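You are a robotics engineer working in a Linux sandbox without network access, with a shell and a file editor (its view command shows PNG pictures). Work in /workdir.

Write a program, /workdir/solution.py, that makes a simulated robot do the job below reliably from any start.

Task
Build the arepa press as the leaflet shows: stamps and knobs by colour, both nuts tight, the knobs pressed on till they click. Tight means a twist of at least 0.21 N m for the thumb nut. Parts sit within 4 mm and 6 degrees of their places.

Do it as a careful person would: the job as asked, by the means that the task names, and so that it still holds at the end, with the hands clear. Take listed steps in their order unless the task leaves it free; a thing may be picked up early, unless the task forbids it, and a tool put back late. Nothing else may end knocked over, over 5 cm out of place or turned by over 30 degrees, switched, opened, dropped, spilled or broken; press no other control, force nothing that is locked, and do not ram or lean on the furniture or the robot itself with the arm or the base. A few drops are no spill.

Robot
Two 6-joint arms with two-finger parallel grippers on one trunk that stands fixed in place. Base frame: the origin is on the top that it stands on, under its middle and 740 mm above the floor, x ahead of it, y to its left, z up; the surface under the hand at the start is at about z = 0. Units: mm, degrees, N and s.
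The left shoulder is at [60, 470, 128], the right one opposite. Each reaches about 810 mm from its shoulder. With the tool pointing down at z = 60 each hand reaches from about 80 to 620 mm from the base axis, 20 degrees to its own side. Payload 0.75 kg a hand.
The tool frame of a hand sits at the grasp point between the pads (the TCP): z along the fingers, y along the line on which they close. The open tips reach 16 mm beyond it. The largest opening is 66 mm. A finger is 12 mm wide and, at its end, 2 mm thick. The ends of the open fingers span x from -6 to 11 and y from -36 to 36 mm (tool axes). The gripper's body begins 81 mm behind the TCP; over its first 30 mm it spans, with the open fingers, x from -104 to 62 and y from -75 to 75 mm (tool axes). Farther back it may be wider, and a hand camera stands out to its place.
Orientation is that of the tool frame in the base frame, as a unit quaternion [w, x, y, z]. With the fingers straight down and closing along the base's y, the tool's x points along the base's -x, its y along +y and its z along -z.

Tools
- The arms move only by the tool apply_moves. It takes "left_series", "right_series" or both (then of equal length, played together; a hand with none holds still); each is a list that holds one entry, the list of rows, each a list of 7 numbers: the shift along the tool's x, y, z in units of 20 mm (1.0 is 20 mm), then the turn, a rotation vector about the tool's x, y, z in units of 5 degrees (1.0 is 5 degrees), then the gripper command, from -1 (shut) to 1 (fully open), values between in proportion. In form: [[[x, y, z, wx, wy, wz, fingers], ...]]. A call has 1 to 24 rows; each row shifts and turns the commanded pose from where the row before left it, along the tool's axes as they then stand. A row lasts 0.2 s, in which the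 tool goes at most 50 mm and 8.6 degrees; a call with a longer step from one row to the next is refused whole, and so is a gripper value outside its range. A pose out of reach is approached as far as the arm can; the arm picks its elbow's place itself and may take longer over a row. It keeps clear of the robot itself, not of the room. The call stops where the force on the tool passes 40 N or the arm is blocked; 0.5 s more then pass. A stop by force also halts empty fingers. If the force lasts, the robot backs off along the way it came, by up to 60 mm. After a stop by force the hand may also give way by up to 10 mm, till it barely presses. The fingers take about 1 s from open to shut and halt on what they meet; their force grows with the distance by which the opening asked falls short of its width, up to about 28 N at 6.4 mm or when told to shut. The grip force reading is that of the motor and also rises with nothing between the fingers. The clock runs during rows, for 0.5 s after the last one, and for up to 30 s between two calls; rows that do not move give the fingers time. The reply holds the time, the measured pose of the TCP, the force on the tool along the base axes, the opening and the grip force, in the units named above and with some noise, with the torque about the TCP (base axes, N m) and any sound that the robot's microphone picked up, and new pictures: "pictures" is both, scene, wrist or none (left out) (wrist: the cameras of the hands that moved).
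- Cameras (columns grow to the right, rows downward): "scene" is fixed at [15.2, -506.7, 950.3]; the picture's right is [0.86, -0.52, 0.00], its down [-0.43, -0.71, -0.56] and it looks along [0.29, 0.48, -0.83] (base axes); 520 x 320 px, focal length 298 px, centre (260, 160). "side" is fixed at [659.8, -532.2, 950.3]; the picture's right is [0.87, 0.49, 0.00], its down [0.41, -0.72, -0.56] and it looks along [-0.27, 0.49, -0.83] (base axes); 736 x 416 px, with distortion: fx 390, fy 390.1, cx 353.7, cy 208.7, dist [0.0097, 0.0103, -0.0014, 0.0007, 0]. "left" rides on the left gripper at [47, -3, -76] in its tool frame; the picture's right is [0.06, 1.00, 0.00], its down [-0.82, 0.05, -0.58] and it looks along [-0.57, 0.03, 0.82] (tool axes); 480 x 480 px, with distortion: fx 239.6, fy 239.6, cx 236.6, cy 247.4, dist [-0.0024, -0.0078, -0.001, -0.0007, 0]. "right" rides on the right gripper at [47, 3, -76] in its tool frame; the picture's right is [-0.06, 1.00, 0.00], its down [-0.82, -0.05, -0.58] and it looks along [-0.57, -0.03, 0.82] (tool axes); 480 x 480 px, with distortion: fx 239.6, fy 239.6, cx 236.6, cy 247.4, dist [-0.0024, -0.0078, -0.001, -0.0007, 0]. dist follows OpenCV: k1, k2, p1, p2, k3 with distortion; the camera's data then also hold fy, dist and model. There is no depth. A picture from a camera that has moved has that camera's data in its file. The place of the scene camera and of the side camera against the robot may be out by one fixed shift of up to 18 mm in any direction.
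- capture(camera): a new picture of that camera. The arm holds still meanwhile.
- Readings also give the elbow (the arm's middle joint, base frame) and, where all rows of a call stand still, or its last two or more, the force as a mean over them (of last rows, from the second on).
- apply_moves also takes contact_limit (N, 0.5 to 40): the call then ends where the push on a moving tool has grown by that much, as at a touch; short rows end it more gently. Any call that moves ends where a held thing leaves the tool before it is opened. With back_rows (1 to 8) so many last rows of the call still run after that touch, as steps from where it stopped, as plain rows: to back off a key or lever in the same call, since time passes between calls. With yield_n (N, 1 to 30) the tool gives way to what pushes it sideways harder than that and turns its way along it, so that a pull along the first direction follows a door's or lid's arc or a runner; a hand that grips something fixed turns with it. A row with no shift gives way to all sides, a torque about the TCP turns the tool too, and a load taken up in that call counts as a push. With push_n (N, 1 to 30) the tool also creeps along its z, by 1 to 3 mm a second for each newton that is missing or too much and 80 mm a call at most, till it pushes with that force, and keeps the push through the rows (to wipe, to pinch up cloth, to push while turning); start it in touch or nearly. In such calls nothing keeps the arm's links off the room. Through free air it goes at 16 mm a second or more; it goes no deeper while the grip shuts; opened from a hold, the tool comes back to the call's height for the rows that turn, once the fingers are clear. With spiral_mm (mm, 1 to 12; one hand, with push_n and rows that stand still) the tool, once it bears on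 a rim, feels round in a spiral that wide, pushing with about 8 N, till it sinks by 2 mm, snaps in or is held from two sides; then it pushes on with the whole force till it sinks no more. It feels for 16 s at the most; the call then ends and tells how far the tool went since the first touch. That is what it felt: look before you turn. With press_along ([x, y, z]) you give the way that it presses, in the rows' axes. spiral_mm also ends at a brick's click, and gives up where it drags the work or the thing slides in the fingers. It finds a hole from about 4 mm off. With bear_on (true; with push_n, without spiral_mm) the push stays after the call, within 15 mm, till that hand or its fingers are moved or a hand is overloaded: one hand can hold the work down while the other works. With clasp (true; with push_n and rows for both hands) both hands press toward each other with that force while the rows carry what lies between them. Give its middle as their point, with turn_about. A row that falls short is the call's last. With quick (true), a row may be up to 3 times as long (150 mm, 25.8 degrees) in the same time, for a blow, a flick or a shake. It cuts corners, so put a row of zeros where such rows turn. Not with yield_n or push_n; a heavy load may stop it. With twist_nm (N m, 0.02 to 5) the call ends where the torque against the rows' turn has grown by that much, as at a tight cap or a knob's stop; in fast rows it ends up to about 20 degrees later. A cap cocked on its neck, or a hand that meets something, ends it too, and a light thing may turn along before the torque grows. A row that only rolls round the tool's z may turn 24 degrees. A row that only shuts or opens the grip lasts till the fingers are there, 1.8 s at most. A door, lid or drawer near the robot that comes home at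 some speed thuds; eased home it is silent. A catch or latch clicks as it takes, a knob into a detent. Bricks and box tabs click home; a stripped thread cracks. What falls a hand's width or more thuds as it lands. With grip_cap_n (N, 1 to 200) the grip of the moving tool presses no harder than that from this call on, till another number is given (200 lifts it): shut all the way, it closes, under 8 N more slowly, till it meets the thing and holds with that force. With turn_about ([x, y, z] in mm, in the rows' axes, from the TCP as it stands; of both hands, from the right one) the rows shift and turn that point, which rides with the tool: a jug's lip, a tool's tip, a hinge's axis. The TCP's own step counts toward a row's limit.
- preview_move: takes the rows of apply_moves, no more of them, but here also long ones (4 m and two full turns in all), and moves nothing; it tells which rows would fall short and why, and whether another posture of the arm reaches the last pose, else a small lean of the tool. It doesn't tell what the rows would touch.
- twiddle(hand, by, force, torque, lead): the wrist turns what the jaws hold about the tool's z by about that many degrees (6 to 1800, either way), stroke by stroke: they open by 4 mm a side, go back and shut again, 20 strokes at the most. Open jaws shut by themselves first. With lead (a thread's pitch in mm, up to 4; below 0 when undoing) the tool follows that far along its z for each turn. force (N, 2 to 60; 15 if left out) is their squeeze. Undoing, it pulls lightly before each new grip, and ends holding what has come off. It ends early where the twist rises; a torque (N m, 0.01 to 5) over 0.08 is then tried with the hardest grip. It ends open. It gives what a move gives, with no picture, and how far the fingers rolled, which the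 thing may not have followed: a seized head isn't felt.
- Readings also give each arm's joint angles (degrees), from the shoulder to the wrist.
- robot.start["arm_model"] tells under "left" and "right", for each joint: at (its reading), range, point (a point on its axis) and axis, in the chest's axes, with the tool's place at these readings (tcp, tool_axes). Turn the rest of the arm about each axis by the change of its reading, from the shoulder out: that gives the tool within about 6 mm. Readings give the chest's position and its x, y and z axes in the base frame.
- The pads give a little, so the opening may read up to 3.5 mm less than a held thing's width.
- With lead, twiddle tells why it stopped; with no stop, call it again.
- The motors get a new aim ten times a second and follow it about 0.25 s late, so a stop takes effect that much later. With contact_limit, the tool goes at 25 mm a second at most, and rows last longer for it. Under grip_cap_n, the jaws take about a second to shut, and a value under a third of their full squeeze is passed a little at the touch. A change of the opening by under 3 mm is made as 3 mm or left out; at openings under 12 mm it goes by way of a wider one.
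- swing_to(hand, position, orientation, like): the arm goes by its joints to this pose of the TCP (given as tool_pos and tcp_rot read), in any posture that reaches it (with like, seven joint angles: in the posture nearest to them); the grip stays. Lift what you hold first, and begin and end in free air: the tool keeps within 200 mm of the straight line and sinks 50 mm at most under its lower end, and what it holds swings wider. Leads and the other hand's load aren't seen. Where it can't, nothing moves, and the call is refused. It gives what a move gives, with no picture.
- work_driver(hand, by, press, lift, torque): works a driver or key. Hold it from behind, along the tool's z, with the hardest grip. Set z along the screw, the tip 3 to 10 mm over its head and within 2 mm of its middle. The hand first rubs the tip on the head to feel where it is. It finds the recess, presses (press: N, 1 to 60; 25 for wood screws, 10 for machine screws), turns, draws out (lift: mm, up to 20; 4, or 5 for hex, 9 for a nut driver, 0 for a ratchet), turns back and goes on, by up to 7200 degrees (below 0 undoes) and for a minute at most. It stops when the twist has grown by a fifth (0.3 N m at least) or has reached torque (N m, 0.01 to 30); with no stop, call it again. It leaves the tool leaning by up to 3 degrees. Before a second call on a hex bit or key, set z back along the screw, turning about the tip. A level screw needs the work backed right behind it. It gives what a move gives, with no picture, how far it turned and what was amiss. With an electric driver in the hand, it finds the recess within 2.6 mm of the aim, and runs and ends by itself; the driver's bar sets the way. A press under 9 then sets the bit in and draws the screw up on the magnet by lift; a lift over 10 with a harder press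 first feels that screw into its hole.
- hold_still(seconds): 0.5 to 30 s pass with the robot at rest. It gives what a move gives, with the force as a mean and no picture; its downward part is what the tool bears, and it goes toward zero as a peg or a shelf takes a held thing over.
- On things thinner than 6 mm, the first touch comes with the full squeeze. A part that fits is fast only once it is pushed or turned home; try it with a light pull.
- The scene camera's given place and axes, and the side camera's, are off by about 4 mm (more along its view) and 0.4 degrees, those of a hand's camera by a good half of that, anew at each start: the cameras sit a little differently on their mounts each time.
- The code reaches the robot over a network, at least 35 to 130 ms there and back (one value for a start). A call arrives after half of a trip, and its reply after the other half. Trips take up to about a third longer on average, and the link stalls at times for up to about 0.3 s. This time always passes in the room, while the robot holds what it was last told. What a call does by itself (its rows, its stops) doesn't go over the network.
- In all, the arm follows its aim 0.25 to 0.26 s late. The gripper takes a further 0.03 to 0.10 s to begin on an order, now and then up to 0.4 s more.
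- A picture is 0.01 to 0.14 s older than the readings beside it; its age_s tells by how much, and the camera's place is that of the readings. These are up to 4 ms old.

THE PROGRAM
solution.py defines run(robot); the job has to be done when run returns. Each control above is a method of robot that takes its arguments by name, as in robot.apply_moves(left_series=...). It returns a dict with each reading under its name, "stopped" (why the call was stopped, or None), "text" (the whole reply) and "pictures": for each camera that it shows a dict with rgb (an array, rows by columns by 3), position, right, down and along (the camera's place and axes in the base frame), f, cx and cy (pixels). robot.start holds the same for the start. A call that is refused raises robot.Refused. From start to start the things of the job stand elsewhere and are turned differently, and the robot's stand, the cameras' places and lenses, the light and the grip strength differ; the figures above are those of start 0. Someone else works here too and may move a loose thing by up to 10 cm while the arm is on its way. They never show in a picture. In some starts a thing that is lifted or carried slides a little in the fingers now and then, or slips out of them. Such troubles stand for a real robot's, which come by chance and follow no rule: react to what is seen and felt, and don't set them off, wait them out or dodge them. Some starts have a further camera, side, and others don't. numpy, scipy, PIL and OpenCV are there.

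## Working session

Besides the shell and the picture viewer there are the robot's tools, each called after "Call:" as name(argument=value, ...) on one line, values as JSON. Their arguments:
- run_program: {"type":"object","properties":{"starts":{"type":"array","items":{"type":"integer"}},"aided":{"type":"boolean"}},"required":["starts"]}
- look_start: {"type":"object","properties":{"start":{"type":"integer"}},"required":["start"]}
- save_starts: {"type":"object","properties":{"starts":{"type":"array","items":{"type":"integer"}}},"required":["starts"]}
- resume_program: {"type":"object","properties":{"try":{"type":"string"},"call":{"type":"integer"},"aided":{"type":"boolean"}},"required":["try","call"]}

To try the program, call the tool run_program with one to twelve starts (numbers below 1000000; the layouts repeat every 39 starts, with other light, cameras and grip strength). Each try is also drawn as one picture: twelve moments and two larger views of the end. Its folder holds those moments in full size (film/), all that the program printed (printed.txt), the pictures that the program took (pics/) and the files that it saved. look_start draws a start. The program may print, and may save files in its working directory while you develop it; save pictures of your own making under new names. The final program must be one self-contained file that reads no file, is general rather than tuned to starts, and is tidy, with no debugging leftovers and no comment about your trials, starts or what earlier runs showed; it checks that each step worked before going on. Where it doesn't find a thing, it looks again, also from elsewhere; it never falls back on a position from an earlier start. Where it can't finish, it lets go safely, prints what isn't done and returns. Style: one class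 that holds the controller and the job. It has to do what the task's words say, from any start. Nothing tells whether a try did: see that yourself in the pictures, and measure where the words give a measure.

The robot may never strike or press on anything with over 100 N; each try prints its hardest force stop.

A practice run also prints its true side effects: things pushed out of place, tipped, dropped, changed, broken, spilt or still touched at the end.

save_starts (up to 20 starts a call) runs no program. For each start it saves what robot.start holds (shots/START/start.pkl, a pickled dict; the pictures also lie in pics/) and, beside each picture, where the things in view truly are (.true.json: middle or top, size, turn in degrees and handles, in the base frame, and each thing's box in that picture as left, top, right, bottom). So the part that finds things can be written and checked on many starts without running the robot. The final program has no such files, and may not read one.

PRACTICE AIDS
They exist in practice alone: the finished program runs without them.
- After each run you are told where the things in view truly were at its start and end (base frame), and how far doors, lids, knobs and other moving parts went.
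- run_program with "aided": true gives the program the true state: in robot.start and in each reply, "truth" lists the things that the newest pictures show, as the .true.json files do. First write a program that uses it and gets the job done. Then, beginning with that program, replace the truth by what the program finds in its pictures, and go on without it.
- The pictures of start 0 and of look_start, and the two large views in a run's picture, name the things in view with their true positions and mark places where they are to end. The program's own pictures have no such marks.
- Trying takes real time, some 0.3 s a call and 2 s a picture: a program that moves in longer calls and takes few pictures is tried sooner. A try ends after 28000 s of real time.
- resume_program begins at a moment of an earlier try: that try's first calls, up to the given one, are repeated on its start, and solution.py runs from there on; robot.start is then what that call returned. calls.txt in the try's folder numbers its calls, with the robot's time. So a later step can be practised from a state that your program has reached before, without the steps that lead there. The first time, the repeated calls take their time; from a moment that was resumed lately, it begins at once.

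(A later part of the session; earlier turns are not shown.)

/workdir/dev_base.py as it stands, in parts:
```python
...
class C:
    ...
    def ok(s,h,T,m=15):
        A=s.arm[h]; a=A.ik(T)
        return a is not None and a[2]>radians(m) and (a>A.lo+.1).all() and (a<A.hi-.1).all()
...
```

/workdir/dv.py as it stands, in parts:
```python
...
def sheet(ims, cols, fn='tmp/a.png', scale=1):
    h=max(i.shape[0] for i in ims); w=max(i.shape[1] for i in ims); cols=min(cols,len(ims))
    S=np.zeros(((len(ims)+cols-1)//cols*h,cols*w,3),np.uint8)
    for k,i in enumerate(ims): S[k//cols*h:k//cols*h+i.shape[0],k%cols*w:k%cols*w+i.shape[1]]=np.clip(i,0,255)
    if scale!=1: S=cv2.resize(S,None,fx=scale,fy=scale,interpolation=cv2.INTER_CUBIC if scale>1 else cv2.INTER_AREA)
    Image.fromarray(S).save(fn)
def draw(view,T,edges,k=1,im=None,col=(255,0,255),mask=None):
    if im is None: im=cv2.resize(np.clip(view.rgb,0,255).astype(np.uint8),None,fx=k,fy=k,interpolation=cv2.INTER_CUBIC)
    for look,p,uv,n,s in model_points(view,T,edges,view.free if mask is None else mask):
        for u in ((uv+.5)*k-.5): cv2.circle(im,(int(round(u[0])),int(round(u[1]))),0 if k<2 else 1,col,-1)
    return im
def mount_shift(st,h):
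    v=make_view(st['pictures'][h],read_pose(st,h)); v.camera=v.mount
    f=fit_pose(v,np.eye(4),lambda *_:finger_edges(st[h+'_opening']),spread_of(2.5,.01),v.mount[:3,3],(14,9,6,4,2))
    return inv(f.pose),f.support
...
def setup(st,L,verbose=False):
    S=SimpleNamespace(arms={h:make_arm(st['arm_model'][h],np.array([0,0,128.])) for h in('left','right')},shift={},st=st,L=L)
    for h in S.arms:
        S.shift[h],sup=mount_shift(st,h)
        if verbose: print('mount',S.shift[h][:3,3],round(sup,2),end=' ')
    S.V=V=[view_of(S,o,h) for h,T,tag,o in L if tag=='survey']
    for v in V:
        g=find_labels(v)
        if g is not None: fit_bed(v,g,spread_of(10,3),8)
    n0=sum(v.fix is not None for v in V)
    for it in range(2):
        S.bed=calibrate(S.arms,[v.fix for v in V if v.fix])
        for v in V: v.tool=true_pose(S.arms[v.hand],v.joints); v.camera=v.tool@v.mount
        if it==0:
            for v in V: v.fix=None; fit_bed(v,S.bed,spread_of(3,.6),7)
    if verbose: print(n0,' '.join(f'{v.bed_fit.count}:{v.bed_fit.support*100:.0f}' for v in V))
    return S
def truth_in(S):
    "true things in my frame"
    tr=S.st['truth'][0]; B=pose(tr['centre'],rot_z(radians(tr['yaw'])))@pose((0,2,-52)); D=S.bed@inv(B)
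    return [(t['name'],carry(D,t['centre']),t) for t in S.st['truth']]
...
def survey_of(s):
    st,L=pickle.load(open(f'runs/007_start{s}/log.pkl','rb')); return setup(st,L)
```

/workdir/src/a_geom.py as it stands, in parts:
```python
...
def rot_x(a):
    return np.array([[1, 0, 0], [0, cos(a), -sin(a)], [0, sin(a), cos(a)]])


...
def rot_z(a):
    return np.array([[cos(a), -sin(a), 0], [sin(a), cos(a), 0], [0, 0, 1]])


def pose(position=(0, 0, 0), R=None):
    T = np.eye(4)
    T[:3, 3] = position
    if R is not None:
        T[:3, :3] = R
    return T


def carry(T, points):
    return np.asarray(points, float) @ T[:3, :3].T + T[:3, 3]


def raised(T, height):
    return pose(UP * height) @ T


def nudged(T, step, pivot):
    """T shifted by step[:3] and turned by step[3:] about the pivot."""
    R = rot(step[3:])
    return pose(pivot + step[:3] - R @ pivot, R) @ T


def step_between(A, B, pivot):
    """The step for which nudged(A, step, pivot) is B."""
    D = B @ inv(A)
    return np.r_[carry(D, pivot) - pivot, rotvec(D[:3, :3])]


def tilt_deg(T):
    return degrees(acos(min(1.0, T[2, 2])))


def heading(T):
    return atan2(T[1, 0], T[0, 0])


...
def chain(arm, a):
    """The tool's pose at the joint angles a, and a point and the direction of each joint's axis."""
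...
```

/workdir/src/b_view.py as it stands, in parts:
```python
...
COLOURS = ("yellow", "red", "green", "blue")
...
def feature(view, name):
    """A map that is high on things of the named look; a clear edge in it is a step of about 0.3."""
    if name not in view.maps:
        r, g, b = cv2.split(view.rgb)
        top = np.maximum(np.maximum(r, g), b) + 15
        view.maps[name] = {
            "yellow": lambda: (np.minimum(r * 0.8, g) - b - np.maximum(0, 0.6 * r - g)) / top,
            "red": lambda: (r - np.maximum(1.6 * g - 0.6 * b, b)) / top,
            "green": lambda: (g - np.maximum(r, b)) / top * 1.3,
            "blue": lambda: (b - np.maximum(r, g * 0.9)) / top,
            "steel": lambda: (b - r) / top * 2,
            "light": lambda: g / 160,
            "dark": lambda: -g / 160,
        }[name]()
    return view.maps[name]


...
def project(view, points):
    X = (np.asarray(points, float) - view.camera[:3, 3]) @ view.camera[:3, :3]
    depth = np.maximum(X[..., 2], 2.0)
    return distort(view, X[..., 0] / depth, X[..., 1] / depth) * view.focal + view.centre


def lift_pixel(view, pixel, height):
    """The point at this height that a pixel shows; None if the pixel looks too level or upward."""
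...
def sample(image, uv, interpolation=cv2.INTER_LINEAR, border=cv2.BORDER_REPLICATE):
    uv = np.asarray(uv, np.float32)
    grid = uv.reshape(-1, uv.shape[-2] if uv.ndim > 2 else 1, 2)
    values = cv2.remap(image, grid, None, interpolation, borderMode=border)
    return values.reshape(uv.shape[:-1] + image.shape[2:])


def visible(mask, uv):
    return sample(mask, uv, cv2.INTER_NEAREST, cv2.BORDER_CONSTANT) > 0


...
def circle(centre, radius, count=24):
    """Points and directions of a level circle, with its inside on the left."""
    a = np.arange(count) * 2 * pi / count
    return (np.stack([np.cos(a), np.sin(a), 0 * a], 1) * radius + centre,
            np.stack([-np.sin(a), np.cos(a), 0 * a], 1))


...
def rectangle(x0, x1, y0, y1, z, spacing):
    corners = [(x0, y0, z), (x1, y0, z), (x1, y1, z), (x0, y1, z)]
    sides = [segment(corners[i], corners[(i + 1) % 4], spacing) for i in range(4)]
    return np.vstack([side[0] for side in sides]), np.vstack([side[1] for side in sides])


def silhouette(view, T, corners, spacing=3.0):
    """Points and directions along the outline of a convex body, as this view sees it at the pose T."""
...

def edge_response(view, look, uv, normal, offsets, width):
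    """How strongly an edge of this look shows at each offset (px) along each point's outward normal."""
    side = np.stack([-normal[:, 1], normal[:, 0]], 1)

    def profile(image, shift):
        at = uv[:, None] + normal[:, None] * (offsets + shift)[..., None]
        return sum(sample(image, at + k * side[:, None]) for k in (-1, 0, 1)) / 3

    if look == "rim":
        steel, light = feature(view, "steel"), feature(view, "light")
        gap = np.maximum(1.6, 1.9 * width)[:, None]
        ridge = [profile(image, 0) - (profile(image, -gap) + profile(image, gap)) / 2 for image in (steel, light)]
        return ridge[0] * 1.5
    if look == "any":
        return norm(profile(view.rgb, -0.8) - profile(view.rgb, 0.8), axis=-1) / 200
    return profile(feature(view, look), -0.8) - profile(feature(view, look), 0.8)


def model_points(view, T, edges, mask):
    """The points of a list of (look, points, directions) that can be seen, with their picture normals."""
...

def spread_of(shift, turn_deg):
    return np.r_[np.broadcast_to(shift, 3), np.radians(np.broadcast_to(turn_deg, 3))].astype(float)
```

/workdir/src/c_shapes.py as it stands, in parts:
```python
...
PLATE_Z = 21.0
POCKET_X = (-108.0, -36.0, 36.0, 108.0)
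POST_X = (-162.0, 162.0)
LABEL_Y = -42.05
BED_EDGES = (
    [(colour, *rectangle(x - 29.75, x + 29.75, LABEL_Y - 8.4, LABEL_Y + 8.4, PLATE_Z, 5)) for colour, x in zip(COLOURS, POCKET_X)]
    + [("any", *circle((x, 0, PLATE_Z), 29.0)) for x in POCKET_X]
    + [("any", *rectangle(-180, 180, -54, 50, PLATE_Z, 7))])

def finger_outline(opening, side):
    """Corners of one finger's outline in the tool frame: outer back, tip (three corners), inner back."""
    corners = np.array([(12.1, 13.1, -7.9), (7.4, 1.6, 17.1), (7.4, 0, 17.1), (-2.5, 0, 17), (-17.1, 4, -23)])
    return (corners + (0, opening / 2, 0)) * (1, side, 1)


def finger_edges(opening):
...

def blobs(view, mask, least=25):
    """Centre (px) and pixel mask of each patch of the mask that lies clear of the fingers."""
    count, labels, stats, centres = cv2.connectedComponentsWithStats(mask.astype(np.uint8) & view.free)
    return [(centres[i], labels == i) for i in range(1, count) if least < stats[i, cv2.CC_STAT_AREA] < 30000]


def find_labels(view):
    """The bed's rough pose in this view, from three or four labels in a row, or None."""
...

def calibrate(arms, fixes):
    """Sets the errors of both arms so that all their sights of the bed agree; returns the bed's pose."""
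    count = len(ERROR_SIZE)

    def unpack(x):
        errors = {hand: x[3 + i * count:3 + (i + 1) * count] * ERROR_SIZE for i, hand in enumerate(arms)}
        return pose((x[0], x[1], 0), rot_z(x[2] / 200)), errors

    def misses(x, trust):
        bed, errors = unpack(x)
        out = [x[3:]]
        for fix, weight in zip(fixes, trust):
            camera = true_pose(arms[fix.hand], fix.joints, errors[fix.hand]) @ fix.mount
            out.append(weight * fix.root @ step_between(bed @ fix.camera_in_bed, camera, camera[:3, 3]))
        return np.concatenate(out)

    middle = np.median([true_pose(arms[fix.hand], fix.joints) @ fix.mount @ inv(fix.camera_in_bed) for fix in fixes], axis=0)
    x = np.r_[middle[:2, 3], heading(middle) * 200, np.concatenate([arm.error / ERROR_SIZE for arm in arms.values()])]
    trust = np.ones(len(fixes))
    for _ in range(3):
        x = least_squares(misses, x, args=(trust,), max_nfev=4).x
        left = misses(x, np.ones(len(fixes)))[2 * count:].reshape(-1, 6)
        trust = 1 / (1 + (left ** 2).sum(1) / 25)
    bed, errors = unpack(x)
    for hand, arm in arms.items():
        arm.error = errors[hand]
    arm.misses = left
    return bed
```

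```bash
cd /workdir; python - <<'E'
p='src/b_view.py'; s=open(p).read()
a=s.index("def edge_response"); b=s.index("def spread_of")
s=s[:a]+'''def edge_response(view, look, uv, normal, offsets):
    """How strongly an edge of this look shows at each offset (px) along each point's outward normal."""
    image = view.rgb if look == "any" else feature(view, look)
    side = np.stack([-normal[:, 1], normal[:, 0]], 1)[:, None]

    def profile(shift):
        at = uv[:, None] + normal[:, None] * (offsets + shift)[:, None]
        return sum(sample(image, at + k * side) for k in (-1, 0, 1)) / 3

    step = profile(-0.8) - profile(0.8)
    return norm(step, axis=-1) / 200 if look == "any" else step


def edges_in_view(view, T, edges):
    """Of a list of (look, points, directions), the points that can be seen, with their pixels and normals."""
    for look, points, directions in edges:
        world = carry(T, points)
        uv = project(view, world)
        along = project(view, world + directions @ T[:3, :3].T * 0.2) - uv
        normal = np.stack([-along[:, 1], along[:, 0]], 1) / np.maximum(norm(along, axis=1), 1e-6)[:, None]
        seen = visible(view.free, uv)
        if seen.any():
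            yield look, points[seen], uv[seen], normal[seen]


def match_edges(view, T, edges, reach):
    """For each model point in view: the point, the nearest clear edge within reach px, its normal and strength."""
    offsets = np.arange(-reach - 0.5, reach + 0.51, 0.5)
    found = []
    for look, points, uv, normal in edges_in_view(view, T, edges):
        response = edge_response(view, look, uv, normal, offsets)
        inner = response[:, 1:-1]
        peaks = np.where((inner >= response[:, :-2]) & (inner >= response[:, 2:]) & (inner > 0), inner, 0)
        best = (np.sqrt(peaks) * (1 - 0.5 * (offsets[1:-1] / reach) ** 2)).argmax(1)
        rows = np.arange(len(best))
        before, peak, after = (response[rows, best + k] for k in range(3))
        fine = np.clip(0.5 * (before - after) / np.minimum(before - 2 * peak + after, -1e-9), -1, 1)
        found.append((points, uv + normal * (offsets[best + 1] + 0.5 * fine)[:, None], normal, peaks[rows, best]))
    return [np.concatenate(column) for column in zip(*found)]


def fit_pose(views, guess, model, spread, reaches, pivot=None, start=None):
    """Moves a model from its guessed pose till its edges lie on those of the pictures.

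    model(view, T) gives the edges; spread is the guess's uncertainty (shift, and turn about the pivot).
    The result holds the pose, how many points were in view, the share of them that found their edge,
    and the information that the pictures gave about the step."""
    pivot = guess[:3, 3] if pivot is None else pivot
    step = np.zeros(6) if start is None else step_between(guess, start, pivot)
    for reach in reaches:
        T = nudged(guess, step, pivot)
        matched = [(view, match_edges(view, T, model(view, T), reach)) for view in views]
        matched = [(view, matches) for view, matches in matched if matches]
        if sum(len(matches[0]) for _, matches in matched) < 10:
            return SimpleNamespace(pose=guess, count=0, support=0.0, information=np.zeros((6, 6)))
        strength = np.concatenate([matches[3] for _, matches in matched])
        trust = np.clip(strength / 0.05 - 0.5, 0, 1) / (0.5 + 0.15 * reach) ** 2
        for _ in range(3):
            T, rows = nudged(guess, step, pivot), []
            for view, (points, edge, normal, _) in matched:
                world = carry(T, points)
                across = ((project(view, world + np.vstack([np.zeros(3), np.eye(3) * 0.05])[:, None]) - edge) * normal).sum(-1)
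                slope = (across[1:] - across[0]).T / 0.05
                rows.append(np.column_stack([slope, np.cross(world - pivot - step[:3], slope), across[0]]))
            J, miss = np.vstack(rows)[:, :6], np.vstack(rows)[:, 6]
            weight = trust / (1 + (miss / (0.5 * reach)) ** 2) ** 2
            information = J.T @ (J * weight[:, None])
            step = step - np.linalg.solve(information + np.diag(spread ** -2.0), J.T @ (weight * miss) + step / spread ** 2)
    hits = (abs(miss) < 1.0) & (strength > 0.04)
    return SimpleNamespace(pose=nudged(guess, step, pivot), count=len(hits), support=hits.mean(), information=information)


'''+s[b:]
s=s.replace('''            "light": lambda: g / 160,
            "dark": lambda: -g / 160,''','''            "hollow": lambda: -np.log(b + 25),
            "dark": lambda: -np.minimum(top, 130) / 130,''')
s=s.replace('''def visible(mask, uv):''','''def level_grid(x0, x1, y0, y1, z, cell):
    x, y = np.meshgrid(np.arange(x0, x1, cell), np.arange(y0, y1, cell), indexing="ij")
    return np.stack([x, y, np.full_like(x, z)], -1).astype(float)


def visible(mask, uv):''')
open(p,'w').write(s)

p='src/c_shapes.py'; s=open(p).read()
a=s.index("def finger_outline")
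s=s[:a]+'''BRIDGE_SIZE = (360.0, 34.0, 12.0)
BRIDGE_HOLES = POST_X[:1] + POCKET_X + POST_X[1:]
BRIDGE_TOP = rectangle(-180, 180, -17, 17, 12, 6)
BRIDGE_EDGES = [("any", *BRIDGE_TOP)] + [("any", *circle((x, 0, 12), 6.0, 12)) for x in BRIDGE_HOLES]

LABEL_ROW = np.array([(x, LABEL_Y, PLATE_Z) for x in POCKET_X])
# The leaflet stands on a slope; its frame lies on the bench, in the middle of its foot. It shows four coloured discs.
LEAFLET_ROW = np.array([(x, 26.5, 46.0) for x in (47.0, 83.0, 119.0, 155.0)])
LEAFLET_HALF_WIDTH, LEAFLET_HEIGHT, LEAFLET_SLOPE = 212.0, 270.0, radians(60)

# The round parts, each as convex pieces given by (radius, height) steps. A part's frame is in the middle of its foot.
PROFILES = {
    "ring": [[(28, 0), (28, 28)]],
    "stamp": [[(24, 0), (24, 13), (23, 14)], [(10, 14), (10, 44)], [(5, 44), (5, 112)]],
    "sleeve": [[(12, 0), (12, 55)]],
    "nut": [[(9, 0), (9, 8)], [(16.3, 8), (16.3, 17), (15, 18)]],
    "knob": [[(16, 0), (16, 15)], [(19, 15), (19, 23), (13, 30)]],
}
BODIES = {kind: [np.vstack([circle((0, 0, z), r, 32)[0] for r, z in piece]) for piece in pieces] for kind, pieces in PROFILES.items()}
BODIES["bridge"] = [np.array(list(itertools.product((-180.0, 180.0), (-17.0, 17.0), (0.0, 12.0))))]
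RING_MOUTH = circle((0, 0, 27.5), 25.6, 64)


def part_model(kind, colour):
    """The function that gives a part's edges in a view."""
    if kind == "ring":
        return lambda *_: [("hollow", *RING_MOUTH)]
    if kind == "bridge":
        return lambda *_: BRIDGE_EDGES
    pieces = BODIES[kind][:2]

    def outline(view, T):
        edges = []
        for piece in pieces:
            points, directions = silhouette(view, T, piece)
            keep = np.ones(len(points), bool)
            for other in pieces:
                if other is not piece:
                    keep &= ~inside_outline(project(view, carry(T, other)), project(view, carry(T, points)))
            edges.append((colour or "dark", points[keep], directions[keep]))
        return [edge for edge in edges if len(edge[1])]

    return outline


def inside_outline(corners, uv):
    hull = cv2.convexHull(corners.astype(np.float32), clockwise=False)[:, 0]
    sides, to_point = np.roll(hull, -1, 0) - hull, uv[:, None] - hull
    return (sides[:, 0] * to_point[..., 1] - sides[:, 1] * to_point[..., 0] > -0.7 * norm(sides, axis=1)).all(1)


'''+s[a:]
a=s.index("def blobs"); b=s.index("def calibrate")
s=s[:a]+'''def blobs(view, look, least):
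    """Centre (px) and area of each patch with this look that lies clear of the fingers."""
    mask = (feature(view, look) > (-0.58 if look == "dark" else 0.2)).astype(np.uint8)
    mask = cv2.morphologyEx(mask, cv2.MORPH_CLOSE, np.ones((3, 3))) & view.free
    _, _, stats, centres = cv2.connectedComponentsWithStats(mask)
    return [(centre, area) for centre, area in zip(centres[1:], stats[1:, cv2.CC_STAT_AREA]) if area > least]


def colour_rows(view, marks):
    """Poses of a thing that bears a yellow, red, green and blue mark in a row, with the marks seen and their pixels."""
    spots = []
    for index, colour in enumerate(COLOURS):
        points = [lift_pixel(view, centre, marks[0, 2]) for centre, _ in blobs(view, colour, 30)]
        spots.append([(index, point) for point in points if point is not None][:12])
    rows = []
    for row in itertools.chain(itertools.product(*spots), itertools.product(*spots[:3]), itertools.product(*spots[1:])):
        seen, points = marks[[index for index, _ in row]], np.array([point for _, point in row])
        x = seen[:, 0] - seen[:, 0].mean()
        along = x @ points / (x @ x)
        cost = norm(points - points.mean(0) - np.outer(x, along), axis=1).max() / np.ptp(x) * 3 + abs(norm(along) - 1)
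        if cost < 0.6 and along[1] < -0.7 * norm(along):
            R = rot_z(atan2(along[1], along[0]))
            rows.append(SimpleNamespace(cost=cost - 0.1 * len(row), pose=pose(points.mean(0) - R @ seen.mean(0), R),
                                        marks=seen, pixels=project(view, points)))
    return sorted(rows, key=lambda row: row.cost)


def find_bed(view):
    """Looks for the bed by its labels, without trust in the camera's pose. Returns its pose in this view, or None."""
    pivot, spread = view.camera[:3, 3], spread_of(10, 3)
    for row in colour_rows(view, LABEL_ROW)[:3]:
        def misses(step):
            seen = project(view, carry(nudged(row.pose, step * spread, pivot), row.marks))
            return np.r_[(seen - row.pixels).ravel() / 2, step]

        guess = nudged(row.pose, least_squares(misses, np.zeros(6), loss="soft_l1").x * spread, pivot)
        bed = fit_bed(view, guess, spread, 8)
        if bed is not None:
            return bed
    return None


def fit_bed(view, guess, spread, reach):
    """The bed as this view has it, or None. What that tells about the arm is kept with the view."""
    pivot = view.camera[:3, 3]
    rough = fit_pose([view], guess, lambda *_: BED_EDGES[:4], spread, (reach, reach, 0.6 * reach), pivot)
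    fit = fit_pose([view], guess, lambda *_: BED_EDGES, spread, (0.7 * reach, 3, 2, 1.5), pivot, rough.pose)
    view.bed_fit = fit
    if fit.count * fit.support < 50 or fit.support < 0.7:
        return None
    doubt = inv(fit.information / 4 + np.diag(spread_of(100, 30) ** -2.0)) + np.diag(spread_of(0.6, 0.15) ** 2)
    view.fix = SimpleNamespace(hand=view.hand, joints=view.joints, mount=view.mount, root=np.linalg.cholesky(inv(doubt)).T,
                               camera_in_bed=inv(fit.pose) @ view.camera)
    return fit.pose


def find_leaflet(views, bed):
    """The leaflet's pose from its row of coloured discs, or None."""
    poses = [row.pose for view in views for row in colour_rows(view, LEAFLET_ROW)[:2]
             if row.cost < -0.1 and carry(inv(bed), row.pose[:3, 3])[1] > 70]
    if not poses:
        return None
    middle = np.median(poses, axis=0)
    return pose((*middle[:2, 3], 0), rot_z(heading(middle)))


def ring_spots(view):
    """Places on the bench where this view shows a dark hollow as wide as a ring."""
    x, y = view.camera[:2, 3]
    grid = level_grid(x - 400, x + 400, y - 400, y + 400, 27.5, 2.0)
    uv = project(view, grid)
    hollow, seen = sample(feature(view, "hollow"), uv), visible(view.free, uv)
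    slopes = np.gradient(hollow)
    size = np.hypot(*slopes) + 0.04
    offsets = np.mgrid[-15:16, -15:16] * 2.0
    radius = np.hypot(*offsets) + 1e-6
    band = np.exp(-((radius - 25.0) / 1.5) ** 2)
    score = sum(cv2.filter2D(slope / size * seen, -1, -offset / radius * band / band.sum()) for slope, offset in zip(slopes, offsets))
    return [grid[i, j] * (1, 1, 0) for i, j in np.argwhere((score > 0.22) & (score == cv2.dilate(score, np.ones((15, 15)))))]


def blob_spots(view, kind, colour):
    """Places on the bench where this view shows a patch of the part's colour and about its size."""
    body, spots = BODIES[kind][0] if kind == "stamp" else np.vstack(BODIES[kind]), []
    for centre, area in blobs(view, colour or "dark", 40):
        point = lift_pixel(view, centre, np.ptp(body[:, 2]) / 2 + 2 * (kind == "stamp"))
        if point is not None and norm(point - view.camera[:3, 3]) < 520:
            outline = cv2.convexHull(project(view, body + point * (1, 1, 0)).astype(np.float32))
            if 0.4 < area / cv2.contourArea(outline) < 1.9:
                spots.append(point * (1, 1, 0))
    return spots


def sight_part(view, kind, colour, spot, spread=(6, 6, 1.0), reach_mm=5.0):
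    """Fits a round part that stands upright near the spot. The result's quality is near 1 for a true find."""
    model = part_model(kind, colour)
    reach = float(np.clip(reach_mm * view.focal[0] / norm(spot - view.camera[:3, 3]), 3, 12))
    fit = fit_pose([view], pose(spot), model, spread_of(spread, 0.2), (reach, 0.6 * reach, 2.5, 2))
    fit.share = fit.count / sum(len(edge[1]) for edge in model(view, fit.pose))
    fit.quality = fit.support * min(1.0, 0.3 + fit.share)
    return fit


def find_round_parts(views, kind, colour, allowed):
    """All upright parts of one kind on the bench, best first, as (score, position). allowed(spot) screens places."""
    groups = []
    for view in views:
        for spot in ring_spots(view) if kind == "ring" else blob_spots(view, kind, colour):
            if not allowed(spot):
                continue
            fit = sight_part(view, kind, colour, spot)
            if fit.quality > 0.6:
                group = next((group for group in groups if norm(group[0][1] - fit.pose[:3, 3]) < 16), None)
                if group is None:
                    groups.append(group := [])
                group.append((fit.quality ** 4 * min(fit.count, 60) / 60, fit.pose[:3, 3] * (1, 1, 0)))
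    found = [(max(score for score, _ in group) + 0.1 * sum(score for score, _ in group),
              np.average([spot for _, spot in group], axis=0, weights=[score ** 3 for score, _ in group])) for group in groups]
    return sorted(found, key=lambda item: -item[0])


def find_bridge(views, allowed):
    """The bridge, as the longest band of steel on the bench, fitted in all views; None if there is none."""
    cell = 3.0
    grid = level_grid(-60, 720, -510, 510, 18.0, cell)
    total, weight = np.zeros(grid.shape[:2]), np.full(grid.shape[:2], 1e-3)
    for view in views:
        uv, steel = project(view, grid), feature(view, "steel")
        near = visible(view.free, uv) * np.clip(2 - norm(grid - view.camera[:3, 3], axis=-1) / 300, 0, 1)
        total += near * np.clip(sample(steel, uv) - np.median(steel[:190:4, ::4]), -0.1, 0.3)
        weight += near
    evidence = (total / weight * allowed(grid)).astype(np.float32)
    x, y = np.mgrid[-66:67, -66:67] * cell
    best = (0.0, None)
    for yaw in np.radians(np.arange(-180, 0, 2)):
        along, across = abs(x * cos(yaw) + y * sin(yaw)), abs(y * cos(yaw) - x * sin(yaw))
        bar, around = (along < 180) & (across < 16), (along < 195) & (across < 33)
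        score = cv2.filter2D(evidence, -1, (bar / bar.sum() - (around & ~bar) / (around & ~bar).sum()).astype(np.float32),
                             borderType=cv2.BORDER_CONSTANT)
        if score.max() > best[0]:
            best = (score.max(), pose(grid.reshape(-1, 3)[score.argmax()] - 12 * UP, rot_z(yaw)))
    if best[0] < 0.06:
        return None
    fits = [fit_bridge(views, raised(best[1], height) @ pose(R=rot_x(radians(roll))), spread_of(6, 3))
            for height, roll in ((-6, 0), (6, 0), (0, 22), (0, -22))]
    fit = max(fits, key=lambda fit: fit.support)
    return fit if fit.support > 0.45 else None


def fit_bridge(views, guess, spread):
    views = [view for view in views if norm(view.camera[:3, 3] - guess[:3, 3]) < 480]
    rough = fit_pose(views, guess, lambda *_: [("steel", *BRIDGE_TOP)], spread, (8, 6, 4))
    return fit_pose(views, guess, lambda *_: BRIDGE_EDGES, spread, (3, 2, 2), start=rough.pose)


'''+s[b:]
open(p,'w').write(s)
p='dv.py'; s=open(p).read()
s=s.replace("for look,p,uv,n,s in model_points(view,T,edges,view.free if mask is None else mask):","for look,p,uv,n in edges_in_view(view,T,edges):")
s=s.replace("f=fit_pose(v,np.eye(4),lambda *_:finger_edges(st[h+'_opening']),spread_of(2.5,.01),v.mount[:3,3],(14,9,6,4,2))","f=fit_pose([v],np.eye(4),lambda *_:finger_edges(st[h+'_opening']),spread_of(2.5,.01),(14,9,6,4,2),v.mount[:3,3])")
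s=s.replace("""        g=find_labels(v)
        if g is not None: fit_bed(v,g,spread_of(10,3),8)
""","        find_bed(v)\n")
open(p,'w').write(s)
E
cat > c15.py <<'E'
from dv import *
for s in map(int,sys.argv[1:]):
    S=survey_of(s); t0=time.time(); TR=truth_in(S); Lf=find_leaflet(S.V,S.bed)
    print(s,'leaflet',None if Lf is None else (carry(inv(S.bed),Lf[:3,3])[:2],round(degrees(heading(Lf)),1)),[round(v.bed_fit.support*100) for v in S.V if v.bed_fit.count>100])
    def allowed(p):
        b=carry(inv(S.bed),p); l=carry(inv(Lf),p)
        return ~((abs(b[...,0])<188)&(abs(b[...,1]+2)<60))&~((abs(l[...,0])<215)&(l[...,1]>-5))&(norm(p[...,:2]-(-20,0),axis=-1)>85)&(norm(abs(p[...,:2])-(60,470),axis=-1)>90)
    for kind,col in [('ring',None),('sleeve',None),('nut',None)]+[(k,c) for k in('stamp','knob') for c in COLOURS]:
        F=find_round_parts(S.V,kind,col,allowed); T=[p for n,p,t in TR if kind in n and (col or '') in n]; n={'ring':4,'sleeve':2,'nut':2}.get(kind,1)
        print('' if col not in(None,'yellow') else '\n  '+kind,' '.join(f'{sc:.2f}/{min([norm((p-q)[:2]) for q in T],default=0):.0f}' for sc,p in F[:n]),'|',' '.join(f'{sc:.2f}' for sc,p in F[n:n+1]),end=';')
    t1=time.time(); f=find_bridge(S.V,allowed); n,p,t=[x for x in TR if 'bridge' in x[0]][0]
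    print('\n  bridge',f and (carry(f.pose,[0,0,6])-p,round((degrees(heading(f.pose))-degrees(heading(S.bed))+S.st['truth'][0]['yaw']-t['yaw']+90)%180-90,1),round(tilt_deg(f.pose),1),t['tilt'],round(f.support,2)),round(t1-t0,1),round(time.time()-t1,1))
E
python c15.py 0 1 2 3 4 5
```

```text
0 leaflet (array([ 40.43, 201.11]), -85.9) [98, 100, 99, 99, 98, 99, 88, 97, 90, 94, 99, 100]

  ring 1.26/1 1.09/1 0.79/3 0.74/2 | 0.22;
  sleeve 0.57/3 0.31/2 | ;
  nut 0.48/0 0.39/0 | ;
  stamp 0.64/2 | ; 0.96/3 | ; 0.53/2 | ; 0.69/2 | ;
  knob 0.99/2 | ; 0.87/1 | ; 0.96/3 | ; 1.06/1 | ;
  bridge (array([-0.71,  0.41, -0.66]), -0.7, 2.0, 0, np.float64(0.79)) 1.9 0.7
1 leaflet (array([  9.18, 180.07]), -87.4) [96, 97, 96, 97, 97, 97, 85, 90, 97, 93, 98, 97]

  ring 0.47/3 0.43/2 0.34/155 0.25/1 | 0.22;
  sleeve 0.25/2 0.18/2 | ;
  nut 0.29/0 0.06/0 | ;
  stamp 0.61/1 | ; 0.70/1 | ; 0.67/2 | ; 0.61/1 | ;
  knob 1.31/0 | ; 1.06/3 | ; 0.41/3 | ; 1.07/1 | ;
  bridge (array([ 0.11, -0.17, -0.51]), 0.2, 1.9, 0, np.float64(0.74)) 1.9 0.7
2 leaflet (array([-38.01, 189.61]), -88.0) [100, 100, 98, 98, 99, 99, 98, 91, 100, 100]

  ring 1.21/1 1.09/2 1.05/1 0.89/1 | 0.19;
  sleeve 0.53/2 0.11/2 | ;
  nut 0.50/0 0.40/0 | ;
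  stamp 0.54/2 | ; 1.02/1 | ; 0.62/2 | ; 1.05/1 | ;
  knob 0.99/1 | 0.13; 0.68/1 | ; 0.60/4 | 0.15; 1.14/1 | ;
  bridge (array([ 0.62, -0.34, -1.3 ]), 0.2, 1.1, 0, np.float64(0.85)) 1.7 0.6
3 leaflet (array([ 12.36, 201.98]), -91.0) [98, 98, 94, 100, 92, 100, 90, 88, 97, 95]

  ring 1.13/2 1.02/2 0.70/2 0.27/120 | 0.23;
  sleeve 1.03/2 0.32/2 | ;
  nut 0.46/0 0.39/0 | ;
  stamp 0.66/1 | ; 0.67/1 | ; 0.59/2 | ; 0.76/1 | ;
  knob 0.78/2 | 0.10; 1.00/1 | ; 0.61/2 | ; 0.88/2 | ;
  bridge (array([ 0.97, -1.33, -1.21]), 0.6, 3.2, 3, np.float64(0.79)) 1.8 0.6
4 leaflet (array([  2.47, 196.87]), -89.8) [100, 100, 100, 99, 99, 99, 99, 95, 97, 100, 100]

  ring 1.63/1 1.37/4 1.03/2 0.97/2 | 0.27;
  sleeve 0.57/3 0.51/1 | ;
  nut 0.47/0 0.46/0 | 0.13;
  stamp 0.63/1 | ; 0.73/2 | ; 0.50/2 | ; 1.05/1 | ;
  knob 1.08/1 | ; 0.86/1 | ; 0.98/3 | 0.10; 0.77/1 | 0.15;
  bridge (array([ 0.52, -1.04, -0.5 ]), 0.2, 3.5, 0, np.float64(0.79)) 1.9 0.6
5 leaflet (array([-49.94, 182.17]), -91.4) [99, 98, 99, 98, 98, 98, 96, 99, 95, 100, 99]

  ring 1.44/1 0.49/6 0.27/107 0.27/3 | 0.22;
  sleeve 0.47/3 | ;
  nut 0.19/0 0.12/0 | 0.09;
  stamp 0.58/4 | ; 1.26/2 | ; 0.33/5 | ; 0.67/3 | ;
  knob 0.89/1 | 0.10; 0.84/5 | 0.09; 0.92/2 | ; 0.99/3 | 0.06;
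  bridge (array([ 0.56, -2.18, -1.52]), 0.7, 1.4, 0, np.float64(0.82)) 1.7 0.6
```

```bash
cd /workdir; cat > c16.py <<'E'
from dv import *
ims=[]
def crop(v,f,kind,col,txt):
    im=draw(v,f.pose,part_model(kind,col)(v,f.pose),3); u=project(v,carry(f.pose,[0,0,20]))*3
    im=cv2.getRectSubPix(im,(190,190),(float(u[0]),float(u[1]))); cv2.putText(im,txt,(2,14),0,.5,(255,255,0),1); return im
for s in (1,5,3,2):
    S=survey_of(s); TR=truth_in(S); row=[]
    spots=[('ring',p*(1,1,0)) for n,p,t in TR if 'ring' in n]+[('sleeve',p*(1,1,0)) for n,p,t in TR if 'sleeve' in n]+[('nut',p) for sc,p in find_round_parts(S.V,'nut',None,lambda p:abs(carry(inv(S.bed),p)[1]-125)<50)[:2]]
    for kind,p in spots:
        W=[v for v in S.V if visible(v.free,project(v,p+circle((0,0,28),20)[0])).all()]; W.sort(key=lambda v:norm(v.camera[:3,3]-p))
        if not W: continue
        f=sight_part(W[0],kind,None,p); row.append(crop(W[0],f,kind,None,f'{s} {f.support:.2f} {f.count} {norm(W[0].camera[:3,3]-p):.0f}'))
    ims+=row+[np.zeros((190,190,3))]*(8-len(row))
sheet(ims,8,scale=1.25)
E
python c16.py
```

```text
(no output)
```

View /workdir/tmp/a.png

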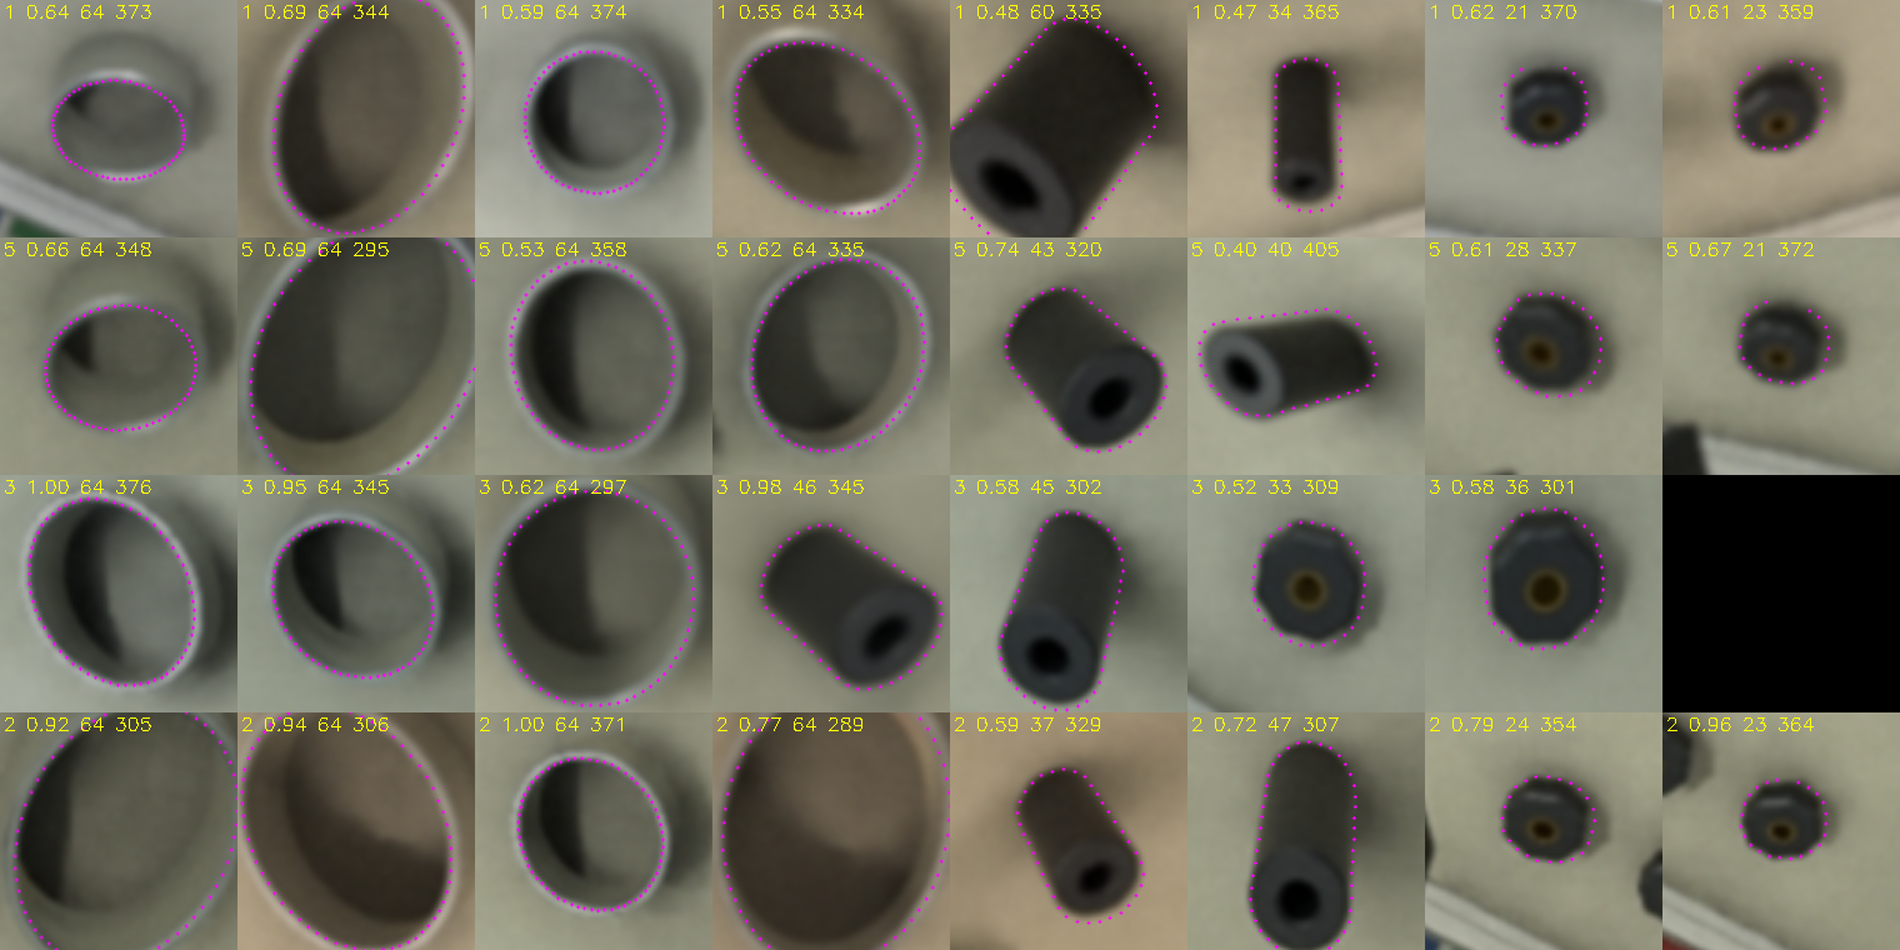

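```bash
cd /workdir; cat > c17.py <<'E'
from dv import *
R={}
for s in range(12):
    S=survey_of(s); TR=truth_in(S)
    spots=[(k,n.split()[0] if k in('stamp','knob') else None,p*(1,1,0)) for n,p,t in TR for k in('ring','sleeve','stamp','knob') if k in n]+[('nut',None,p) for sc,p in find_round_parts(S.V,'nut',None,lambda p:abs(carry(inv(S.bed),p)[1]-125)<50)[:2]]
    for kind,col,p in spots:
        for v in S.V:
            if norm(v.camera[:3,3]-p)>420 or not visible(v.free,project(v,p+circle((0,0,28),28)[0])).all(): continue
            m=part_model(kind,col); f=fit_pose([v],pose(p),m,spread_of((6,6,.1),.01),(6,6,5,5))
            P,e,n,st=match_edges(v,f.pose,m(v,f.pose),4); ok=st>.05
            if ok.mean()<.6: continue
            W=carry(f.pose,P); miss=((project(v,W)-e)*n).sum(1); sc=240/((W-v.camera[:3,3])@v.camera[:3,2])
            R.setdefault(kind,[]).append(np.c_[miss,sc,P[:,2],np.hypot(*P[:,:2].T),st][ok])
for k,r in R.items():
    M=np.array([(np.median(a[:,0]),a[:,1].mean()) for a in r]); print(k,len(r),'px bias, mm size',np.linalg.lstsq(np.c_[np.ones(len(M)),M[:,1]],M[:,0],rcond=None)[0],'median',np.median(M[:,0]).round(2),'sd',M[:,0].std().round(2),'strength',np.percentile(np.vstack(r)[:,4],[10,50]))
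    A=np.vstack(r); key=np.round(A[:,2]/4)*4
    print('   ',[(int(z),round(float(np.median(A[key==z,0]/A[key==z,1])),1)) for z in np.unique(key) if (key==z).sum()>60])
E
python c17.py
```

```text
ring 107 px bias, mm size [ 0.72 -0.02] median 0.71 sd 0.2 strength [0.14 0.32]
    [(28, 0.8)]
stamp 83 px bias, mm size [ 0.66 -0.7 ] median 0.1 sd 0.32 strength [0.18 0.22]
    [(0, 0.2), (4, -0.4), (12, -0.1), (44, 0.8)]
sleeve 50 px bias, mm size [0.7  0.08] median 0.75 sd 0.19 strength [0.19 0.33]
    [(0, 1.0), (20, 0.8), (32, 0.8), (56, 1.0)]
knob 118 px bias, mm size [ 0.89 -0.81] median 0.15 sd 0.36 strength [0.17 0.22]
    [(0, 0.4), (16, 0.1), (20, -0.1), (24, 0.1), (32, 0.8)]
nut 68 px bias, mm size [0.25 0.68] median 0.74 sd 0.16 strength [0.19 0.32]
    [(8, 1.1), (12, 1.2), (16, 0.9)]
```

```bash
cd /workdir; python - <<'E'
p='src/b_view.py'; s=open(p).read()
s=s.replace('"dark": lambda: -np.minimum(top, 130) / 130,','"dark": lambda: -top / 160,')
s=s.replace('''    step = profile(-0.8) - profile(0.8)
''','''    blur_shift = -0.7 if look == "hollow" else 0.0
    step = profile(blur_shift - 0.8) - profile(blur_shift + 0.8)
''').replace("hits = (abs(miss) < 1.0)","hits = (abs(miss) < 1.2)")
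open(p,'w').write(s)
p='src/c_shapes.py'; s=open(p).read()
s=s.replace("(-0.58 if look","(-0.48 if look").replace("(16.3, 8), (16.3, 17), (15, 18)","(15.7, 8), (15.7, 17), (15, 18)")
s=s.replace('''LEAFLET_HALF_WIDTH, LEAFLET_HEIGHT, LEAFLET_SLOPE = 212.0, 270.0, radians(60)
''','''LEAFLET_HALF_WIDTH, LEAFLET_HEIGHT, LEAFLET_SLOPE = 212.0, 270.0, radians(60)
LEAFLET_EDGES = [(look, points @ rot_x(LEAFLET_SLOPE).T, directions @ rot_x(LEAFLET_SLOPE).T) for look, points, directions in
                 [(colour, *circle((x, 53, 0), 11, 16)) for colour, x in zip(COLOURS, LEAFLET_ROW[:, 0])]
                 + [("any", *rectangle(-210, 211, 7, 309, 0, 25))]]
''')
a=s.index("    poses = [row.pose for view in views"); b=s.index("def ring_spots")
s=s[:a]+'''    rows = [row for view in views for row in colour_rows(view, LEAFLET_ROW)[:3] if carry(inv(bed), row.pose[:3, 3])[1] > 70]
    fits = []
    for row in sorted(rows, key=lambda row: row.cost)[:8]:
        discs = carry(row.pose, LEAFLET_ROW.mean(0))
        near = [view for view in views if norm(view.camera[:3, 3] - discs) < 480]
        fits.append(fit_pose(near, row.pose, lambda *_: LEAFLET_EDGES, spread_of((15, 15, 0.1), (0.01, 0.01, 4)), (10, 8, 5, 3), discs))
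    best = max(fits, key=lambda fit: fit.support, default=None)
    return best.pose if best and best.support > 0.35 else None


'''+s[b:]
open(p,'w').write(s)
E
python c17.py | grep -v '^   '; python c15.py 0 1 2 3 4 5 6 7 8 9 10 11 | tr -d '\n' | sed 's/\([0-9]* leaflet\)/\n\1/g; s/array//g; s/np.float64//g; s/| ;/;/g; s/  */ /g; s/) \[[0-9, ]*\]/)/'
```

```text
ring 107 px bias, mm size [0.05 0.03] median 0.06 sd 0.21 strength [0.14 0.32]
stamp 83 px bias, mm size [ 0.64 -0.68] median 0.11 sd 0.32 strength [0.18 0.22]
sleeve 50 px bias, mm size [0.49 0.04] median 0.52 sd 0.13 strength [0.16 0.29]
knob 116 px bias, mm size [ 0.88 -0.8 ] median 0.17 sd 0.36 strength [0.17 0.22]
nut 68 px bias, mm size [0.16 0.11] median 0.27 sd 0.1 strength [0.16 0.27]

0 leaflet (([ 42.21, 220.26]), -88.1) ring 1.49/2 1.36/1 1.17/2 1.10/3 | 0.66; sleeve 1.15/2 0.51/1 ; nut 0.65/0 0.60/0 | 0.05; stamp 0.70/2 ; 0.98/3 ; 0.59/2 ; 0.75/2 ; knob 0.99/1 ; 0.88/1 ; 1.01/3 | 0.08; 1.13/0 ; bridge (([-0.62, 0.42, -0.66]), -0.7, 0.6, 0, (0.86)) 2.0 0.
71 leaflet (([ 7.25, 196.27]), -88.2) [98, 97, 98, 99, 99, 99, 87, 91, 99, 93, 99, 98] ring 1.43/1 1.42/1 1.20/1 1.13/1 | 0.71; sleeve 0.51/1 0.42/2 ; nut 0.63/0 0.62/0 | 0.05; stamp 0.61/1 ; 0.74/1 ; 0.71/2 ; 0.75/1 ; knob 1.31/0 ; 1.10/3 ; 0.54/3 ; 1.08/1 ; bridge (([ 0.11, -0.17, -0.52]), 0.2, 1.7, 0, (0.8)) 2.2 0.
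72 leaflet (([-43.72, 210.25]), -91.8) [100, 100, 99, 99, 99, 99, 98, 92, 100, 100] ring 1.53/0 1.46/1 1.31/0 1.30/0 | 0.38; sleeve 0.86/2 0.69/0 ; nut 0.91/0 0.64/0 ; stamp 0.54/2 ; 1.02/1 ; 0.72/2 ; 1.08/0 ; knob 0.99/1 | 0.16; 0.68/1 ; 0.72/2 | 0.15; 1.15/1 | 0.09; bridge (([ 0.74, -0.32, -1.22]), 0.2, 0.5, 0, (0.89)) 2.0 0.
63 leaflet (([ 12.56, 202.79]), -90.8) [99, 99, 98, 100, 94, 100, 92, 89, 97, 95] ring 1.89/2 1.35/1 1.14/1 0.79/121 | 0.22; sleeve 1.28/2 1.01/1 ; nut 0.93/0 0.82/0 ; stamp 0.66/1 ; 0.68/1 ; 0.59/2 ; 0.78/1 ; knob 0.78/2 | 0.10; 1.05/2 ; 0.71/1 ; 0.88/2 | 0.06; bridge (([ 0.98, -1.31, -1.09]), 0.6, 3.3, 3, (0.87)) 2.1 0.
64 leaflet (([ 0.28, 214.85]), -90.5) [100, 100, 100, 100, 100, 99, 99, 99, 97, 100, 100] ring 1.88/0 1.52/2 1.38/0 1.10/0 | 0.86; sleeve 0.64/3 0.51/0 ; nut 0.90/0 0.58/0 | 0.10; stamp 0.63/1 ; 0.74/2 ; 0.50/2 ; 1.05/1 ; knob 1.07/1 | 0.07; 0.85/1 ; 0.98/4 ; 0.77/1 | 0.16; bridge (([ 0.52, -1.09, -0.37]), 0.2, 2.4, 0, (0.84)) 2.1 0.
65 leaflet (([-50.42, 198.7 ]), -91.5) [100, 100, 100, 100, 100, 99, 99, 99, 95, 100, 99] ring 1.88/2 1.42/4 1.24/3 1.20/3 | 0.60; sleeve 0.96/3 ; nut 0.63/0 0.58/0 | 0.17; stamp 0.58/4 ; 1.26/2 ; 0.55/5 ; 0.73/3 ; knob 0.89/1 | 0.16; 0.91/4 | 0.21; 0.94/1 ; 0.99/3 | 0.13; bridge (([ 0.8 , -2.13, -1.33]), 0.7, 0.5, 0, (0.89)) 1.9 0.
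66 leaflet (([-100.45, 174.32]), -92.7) [98, 96, 99, 99, 99, 99, 94, 97, 99, 94, 100, 100] ring 1.38/3 1.31/3 1.26/2 1.25/1 | 0.44; sleeve 0.70/0 0.57/4 ; nut 0.66/0 0.63/0 ; stamp 1.08/0 ; 0.85/4 ; 0.64/2 ; 0.79/4 ; knob 0.54/4 ; 0.85/1 ; 1.30/4 | 0.23; 0.95/1 ; bridge (([ 0.99, 0.97, -0.58]), -0.1, 1.3, 0, (0.88)) 2.2 0.
77 leaflet (([106.27, 214.41]), -88.9) [96, 94, 99, 98, 99, 99, 89, 98, 90, 93, 99, 100] ring 1.52/1 1.44/1 1.37/2 1.20/1 | 0.69; sleeve 0.58/4 0.37/2 ; nut 0.68/0 0.58/0 | 0.04; stamp 0.54/2 ; 0.95/4 ; 0.31/3 ; 1.04/3 ; knob 1.15/4 | 0.13; 0.64/3 ; 0.26/3 | 0.08; 0.88/1 ; bridge (([-0.05, -0.17, 0.7 ]), -0.6, 1.6, 0, (0.87)) 2.0 0.
78 leaflet (([-68.78, 208.12]), -91.1) [100, 99, 100, 100, 99, 100, 99, 99, 92, 95, 100, 100] ring 1.49/4 1.40/4 1.20/1 0.84/3 | 0.60; sleeve 0.92/0 0.43/3 ; nut 0.82/0 0.73/0 ; stamp 0.70/2 ; 1.02/5 ; 0.63/1 ; 1.26/3 ; knob 1.23/4 ; 1.11/1 ; 1.19/4 ; 0.97/1 | 0.09; bridge (([2.78, 0.68, 0.16]), -0.6, 1.5, 0, (0.91)) 2.0 0.
69 leaflet (([ 49.83, 219.41]), -92.1) [99, 100, 100, 99, 99, 100, 100, 85, 92, 100, 100] ring 1.45/1 1.36/1 1.26/2 1.20/1 | 0.43; sleeve 0.71/2 0.71/2 ; nut 0.83/0 0.65/0 ; stamp 0.66/0 ; 1.02/2 ; 0.37/2 ; 0.94/1 ; knob 1.19/1 ; 0.64/1 | 0.18; 0.46/1 ; 0.95/1 ; bridge (([ 0.26, 0.19, -0.32]), -0.2, 5.4, 5, (0.87)) 2.1 0.
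610 leaflet (([-38.66, 141.96]), -90.5) [100, 99, 98, 99, 99, 99, 99, 100, 99, 100, 100] ring 1.48/1 1.47/1 1.38/1 1.24/1 | 0.60; sleeve 0.98/2 0.64/1 ; nut 0.65/0 0.63/0 | 0.22; stamp 0.63/2 ; 0.99/2 ; 0.61/2 ; 1.28/1 ; knob 1.08/1 | 0.09; 0.78/2 ; 1.15/2 ; 1.02/1 ; bridge (([ 1.24, 0.27, -0.88]), 0.2, 2.4, 3, (0.89)) 2.2 0.
711 leaflet (([-50.63, 178.28]), -89.0) [99, 100, 98, 99, 99, 100, 100, 99, 98, 100, 99] ring 1.29/2 1.27/2 1.18/3 0.95/186 | 0.94; sleeve 0.86/1 0.28/4 ; nut 0.59/0 0.53/0 | 0.10; stamp 0.62/4 ; 1.04/1 ; 0.58/4 ; 0.87/1 ; knob 1.20/2 ; 0.70/4 ; 1.48/1 | 0.10; 0.94/4 ; bridge (([ 0.88, -0.68, -0.36]), 0.1, 3.4, 0, (0.87)) 2.0 0.7
```

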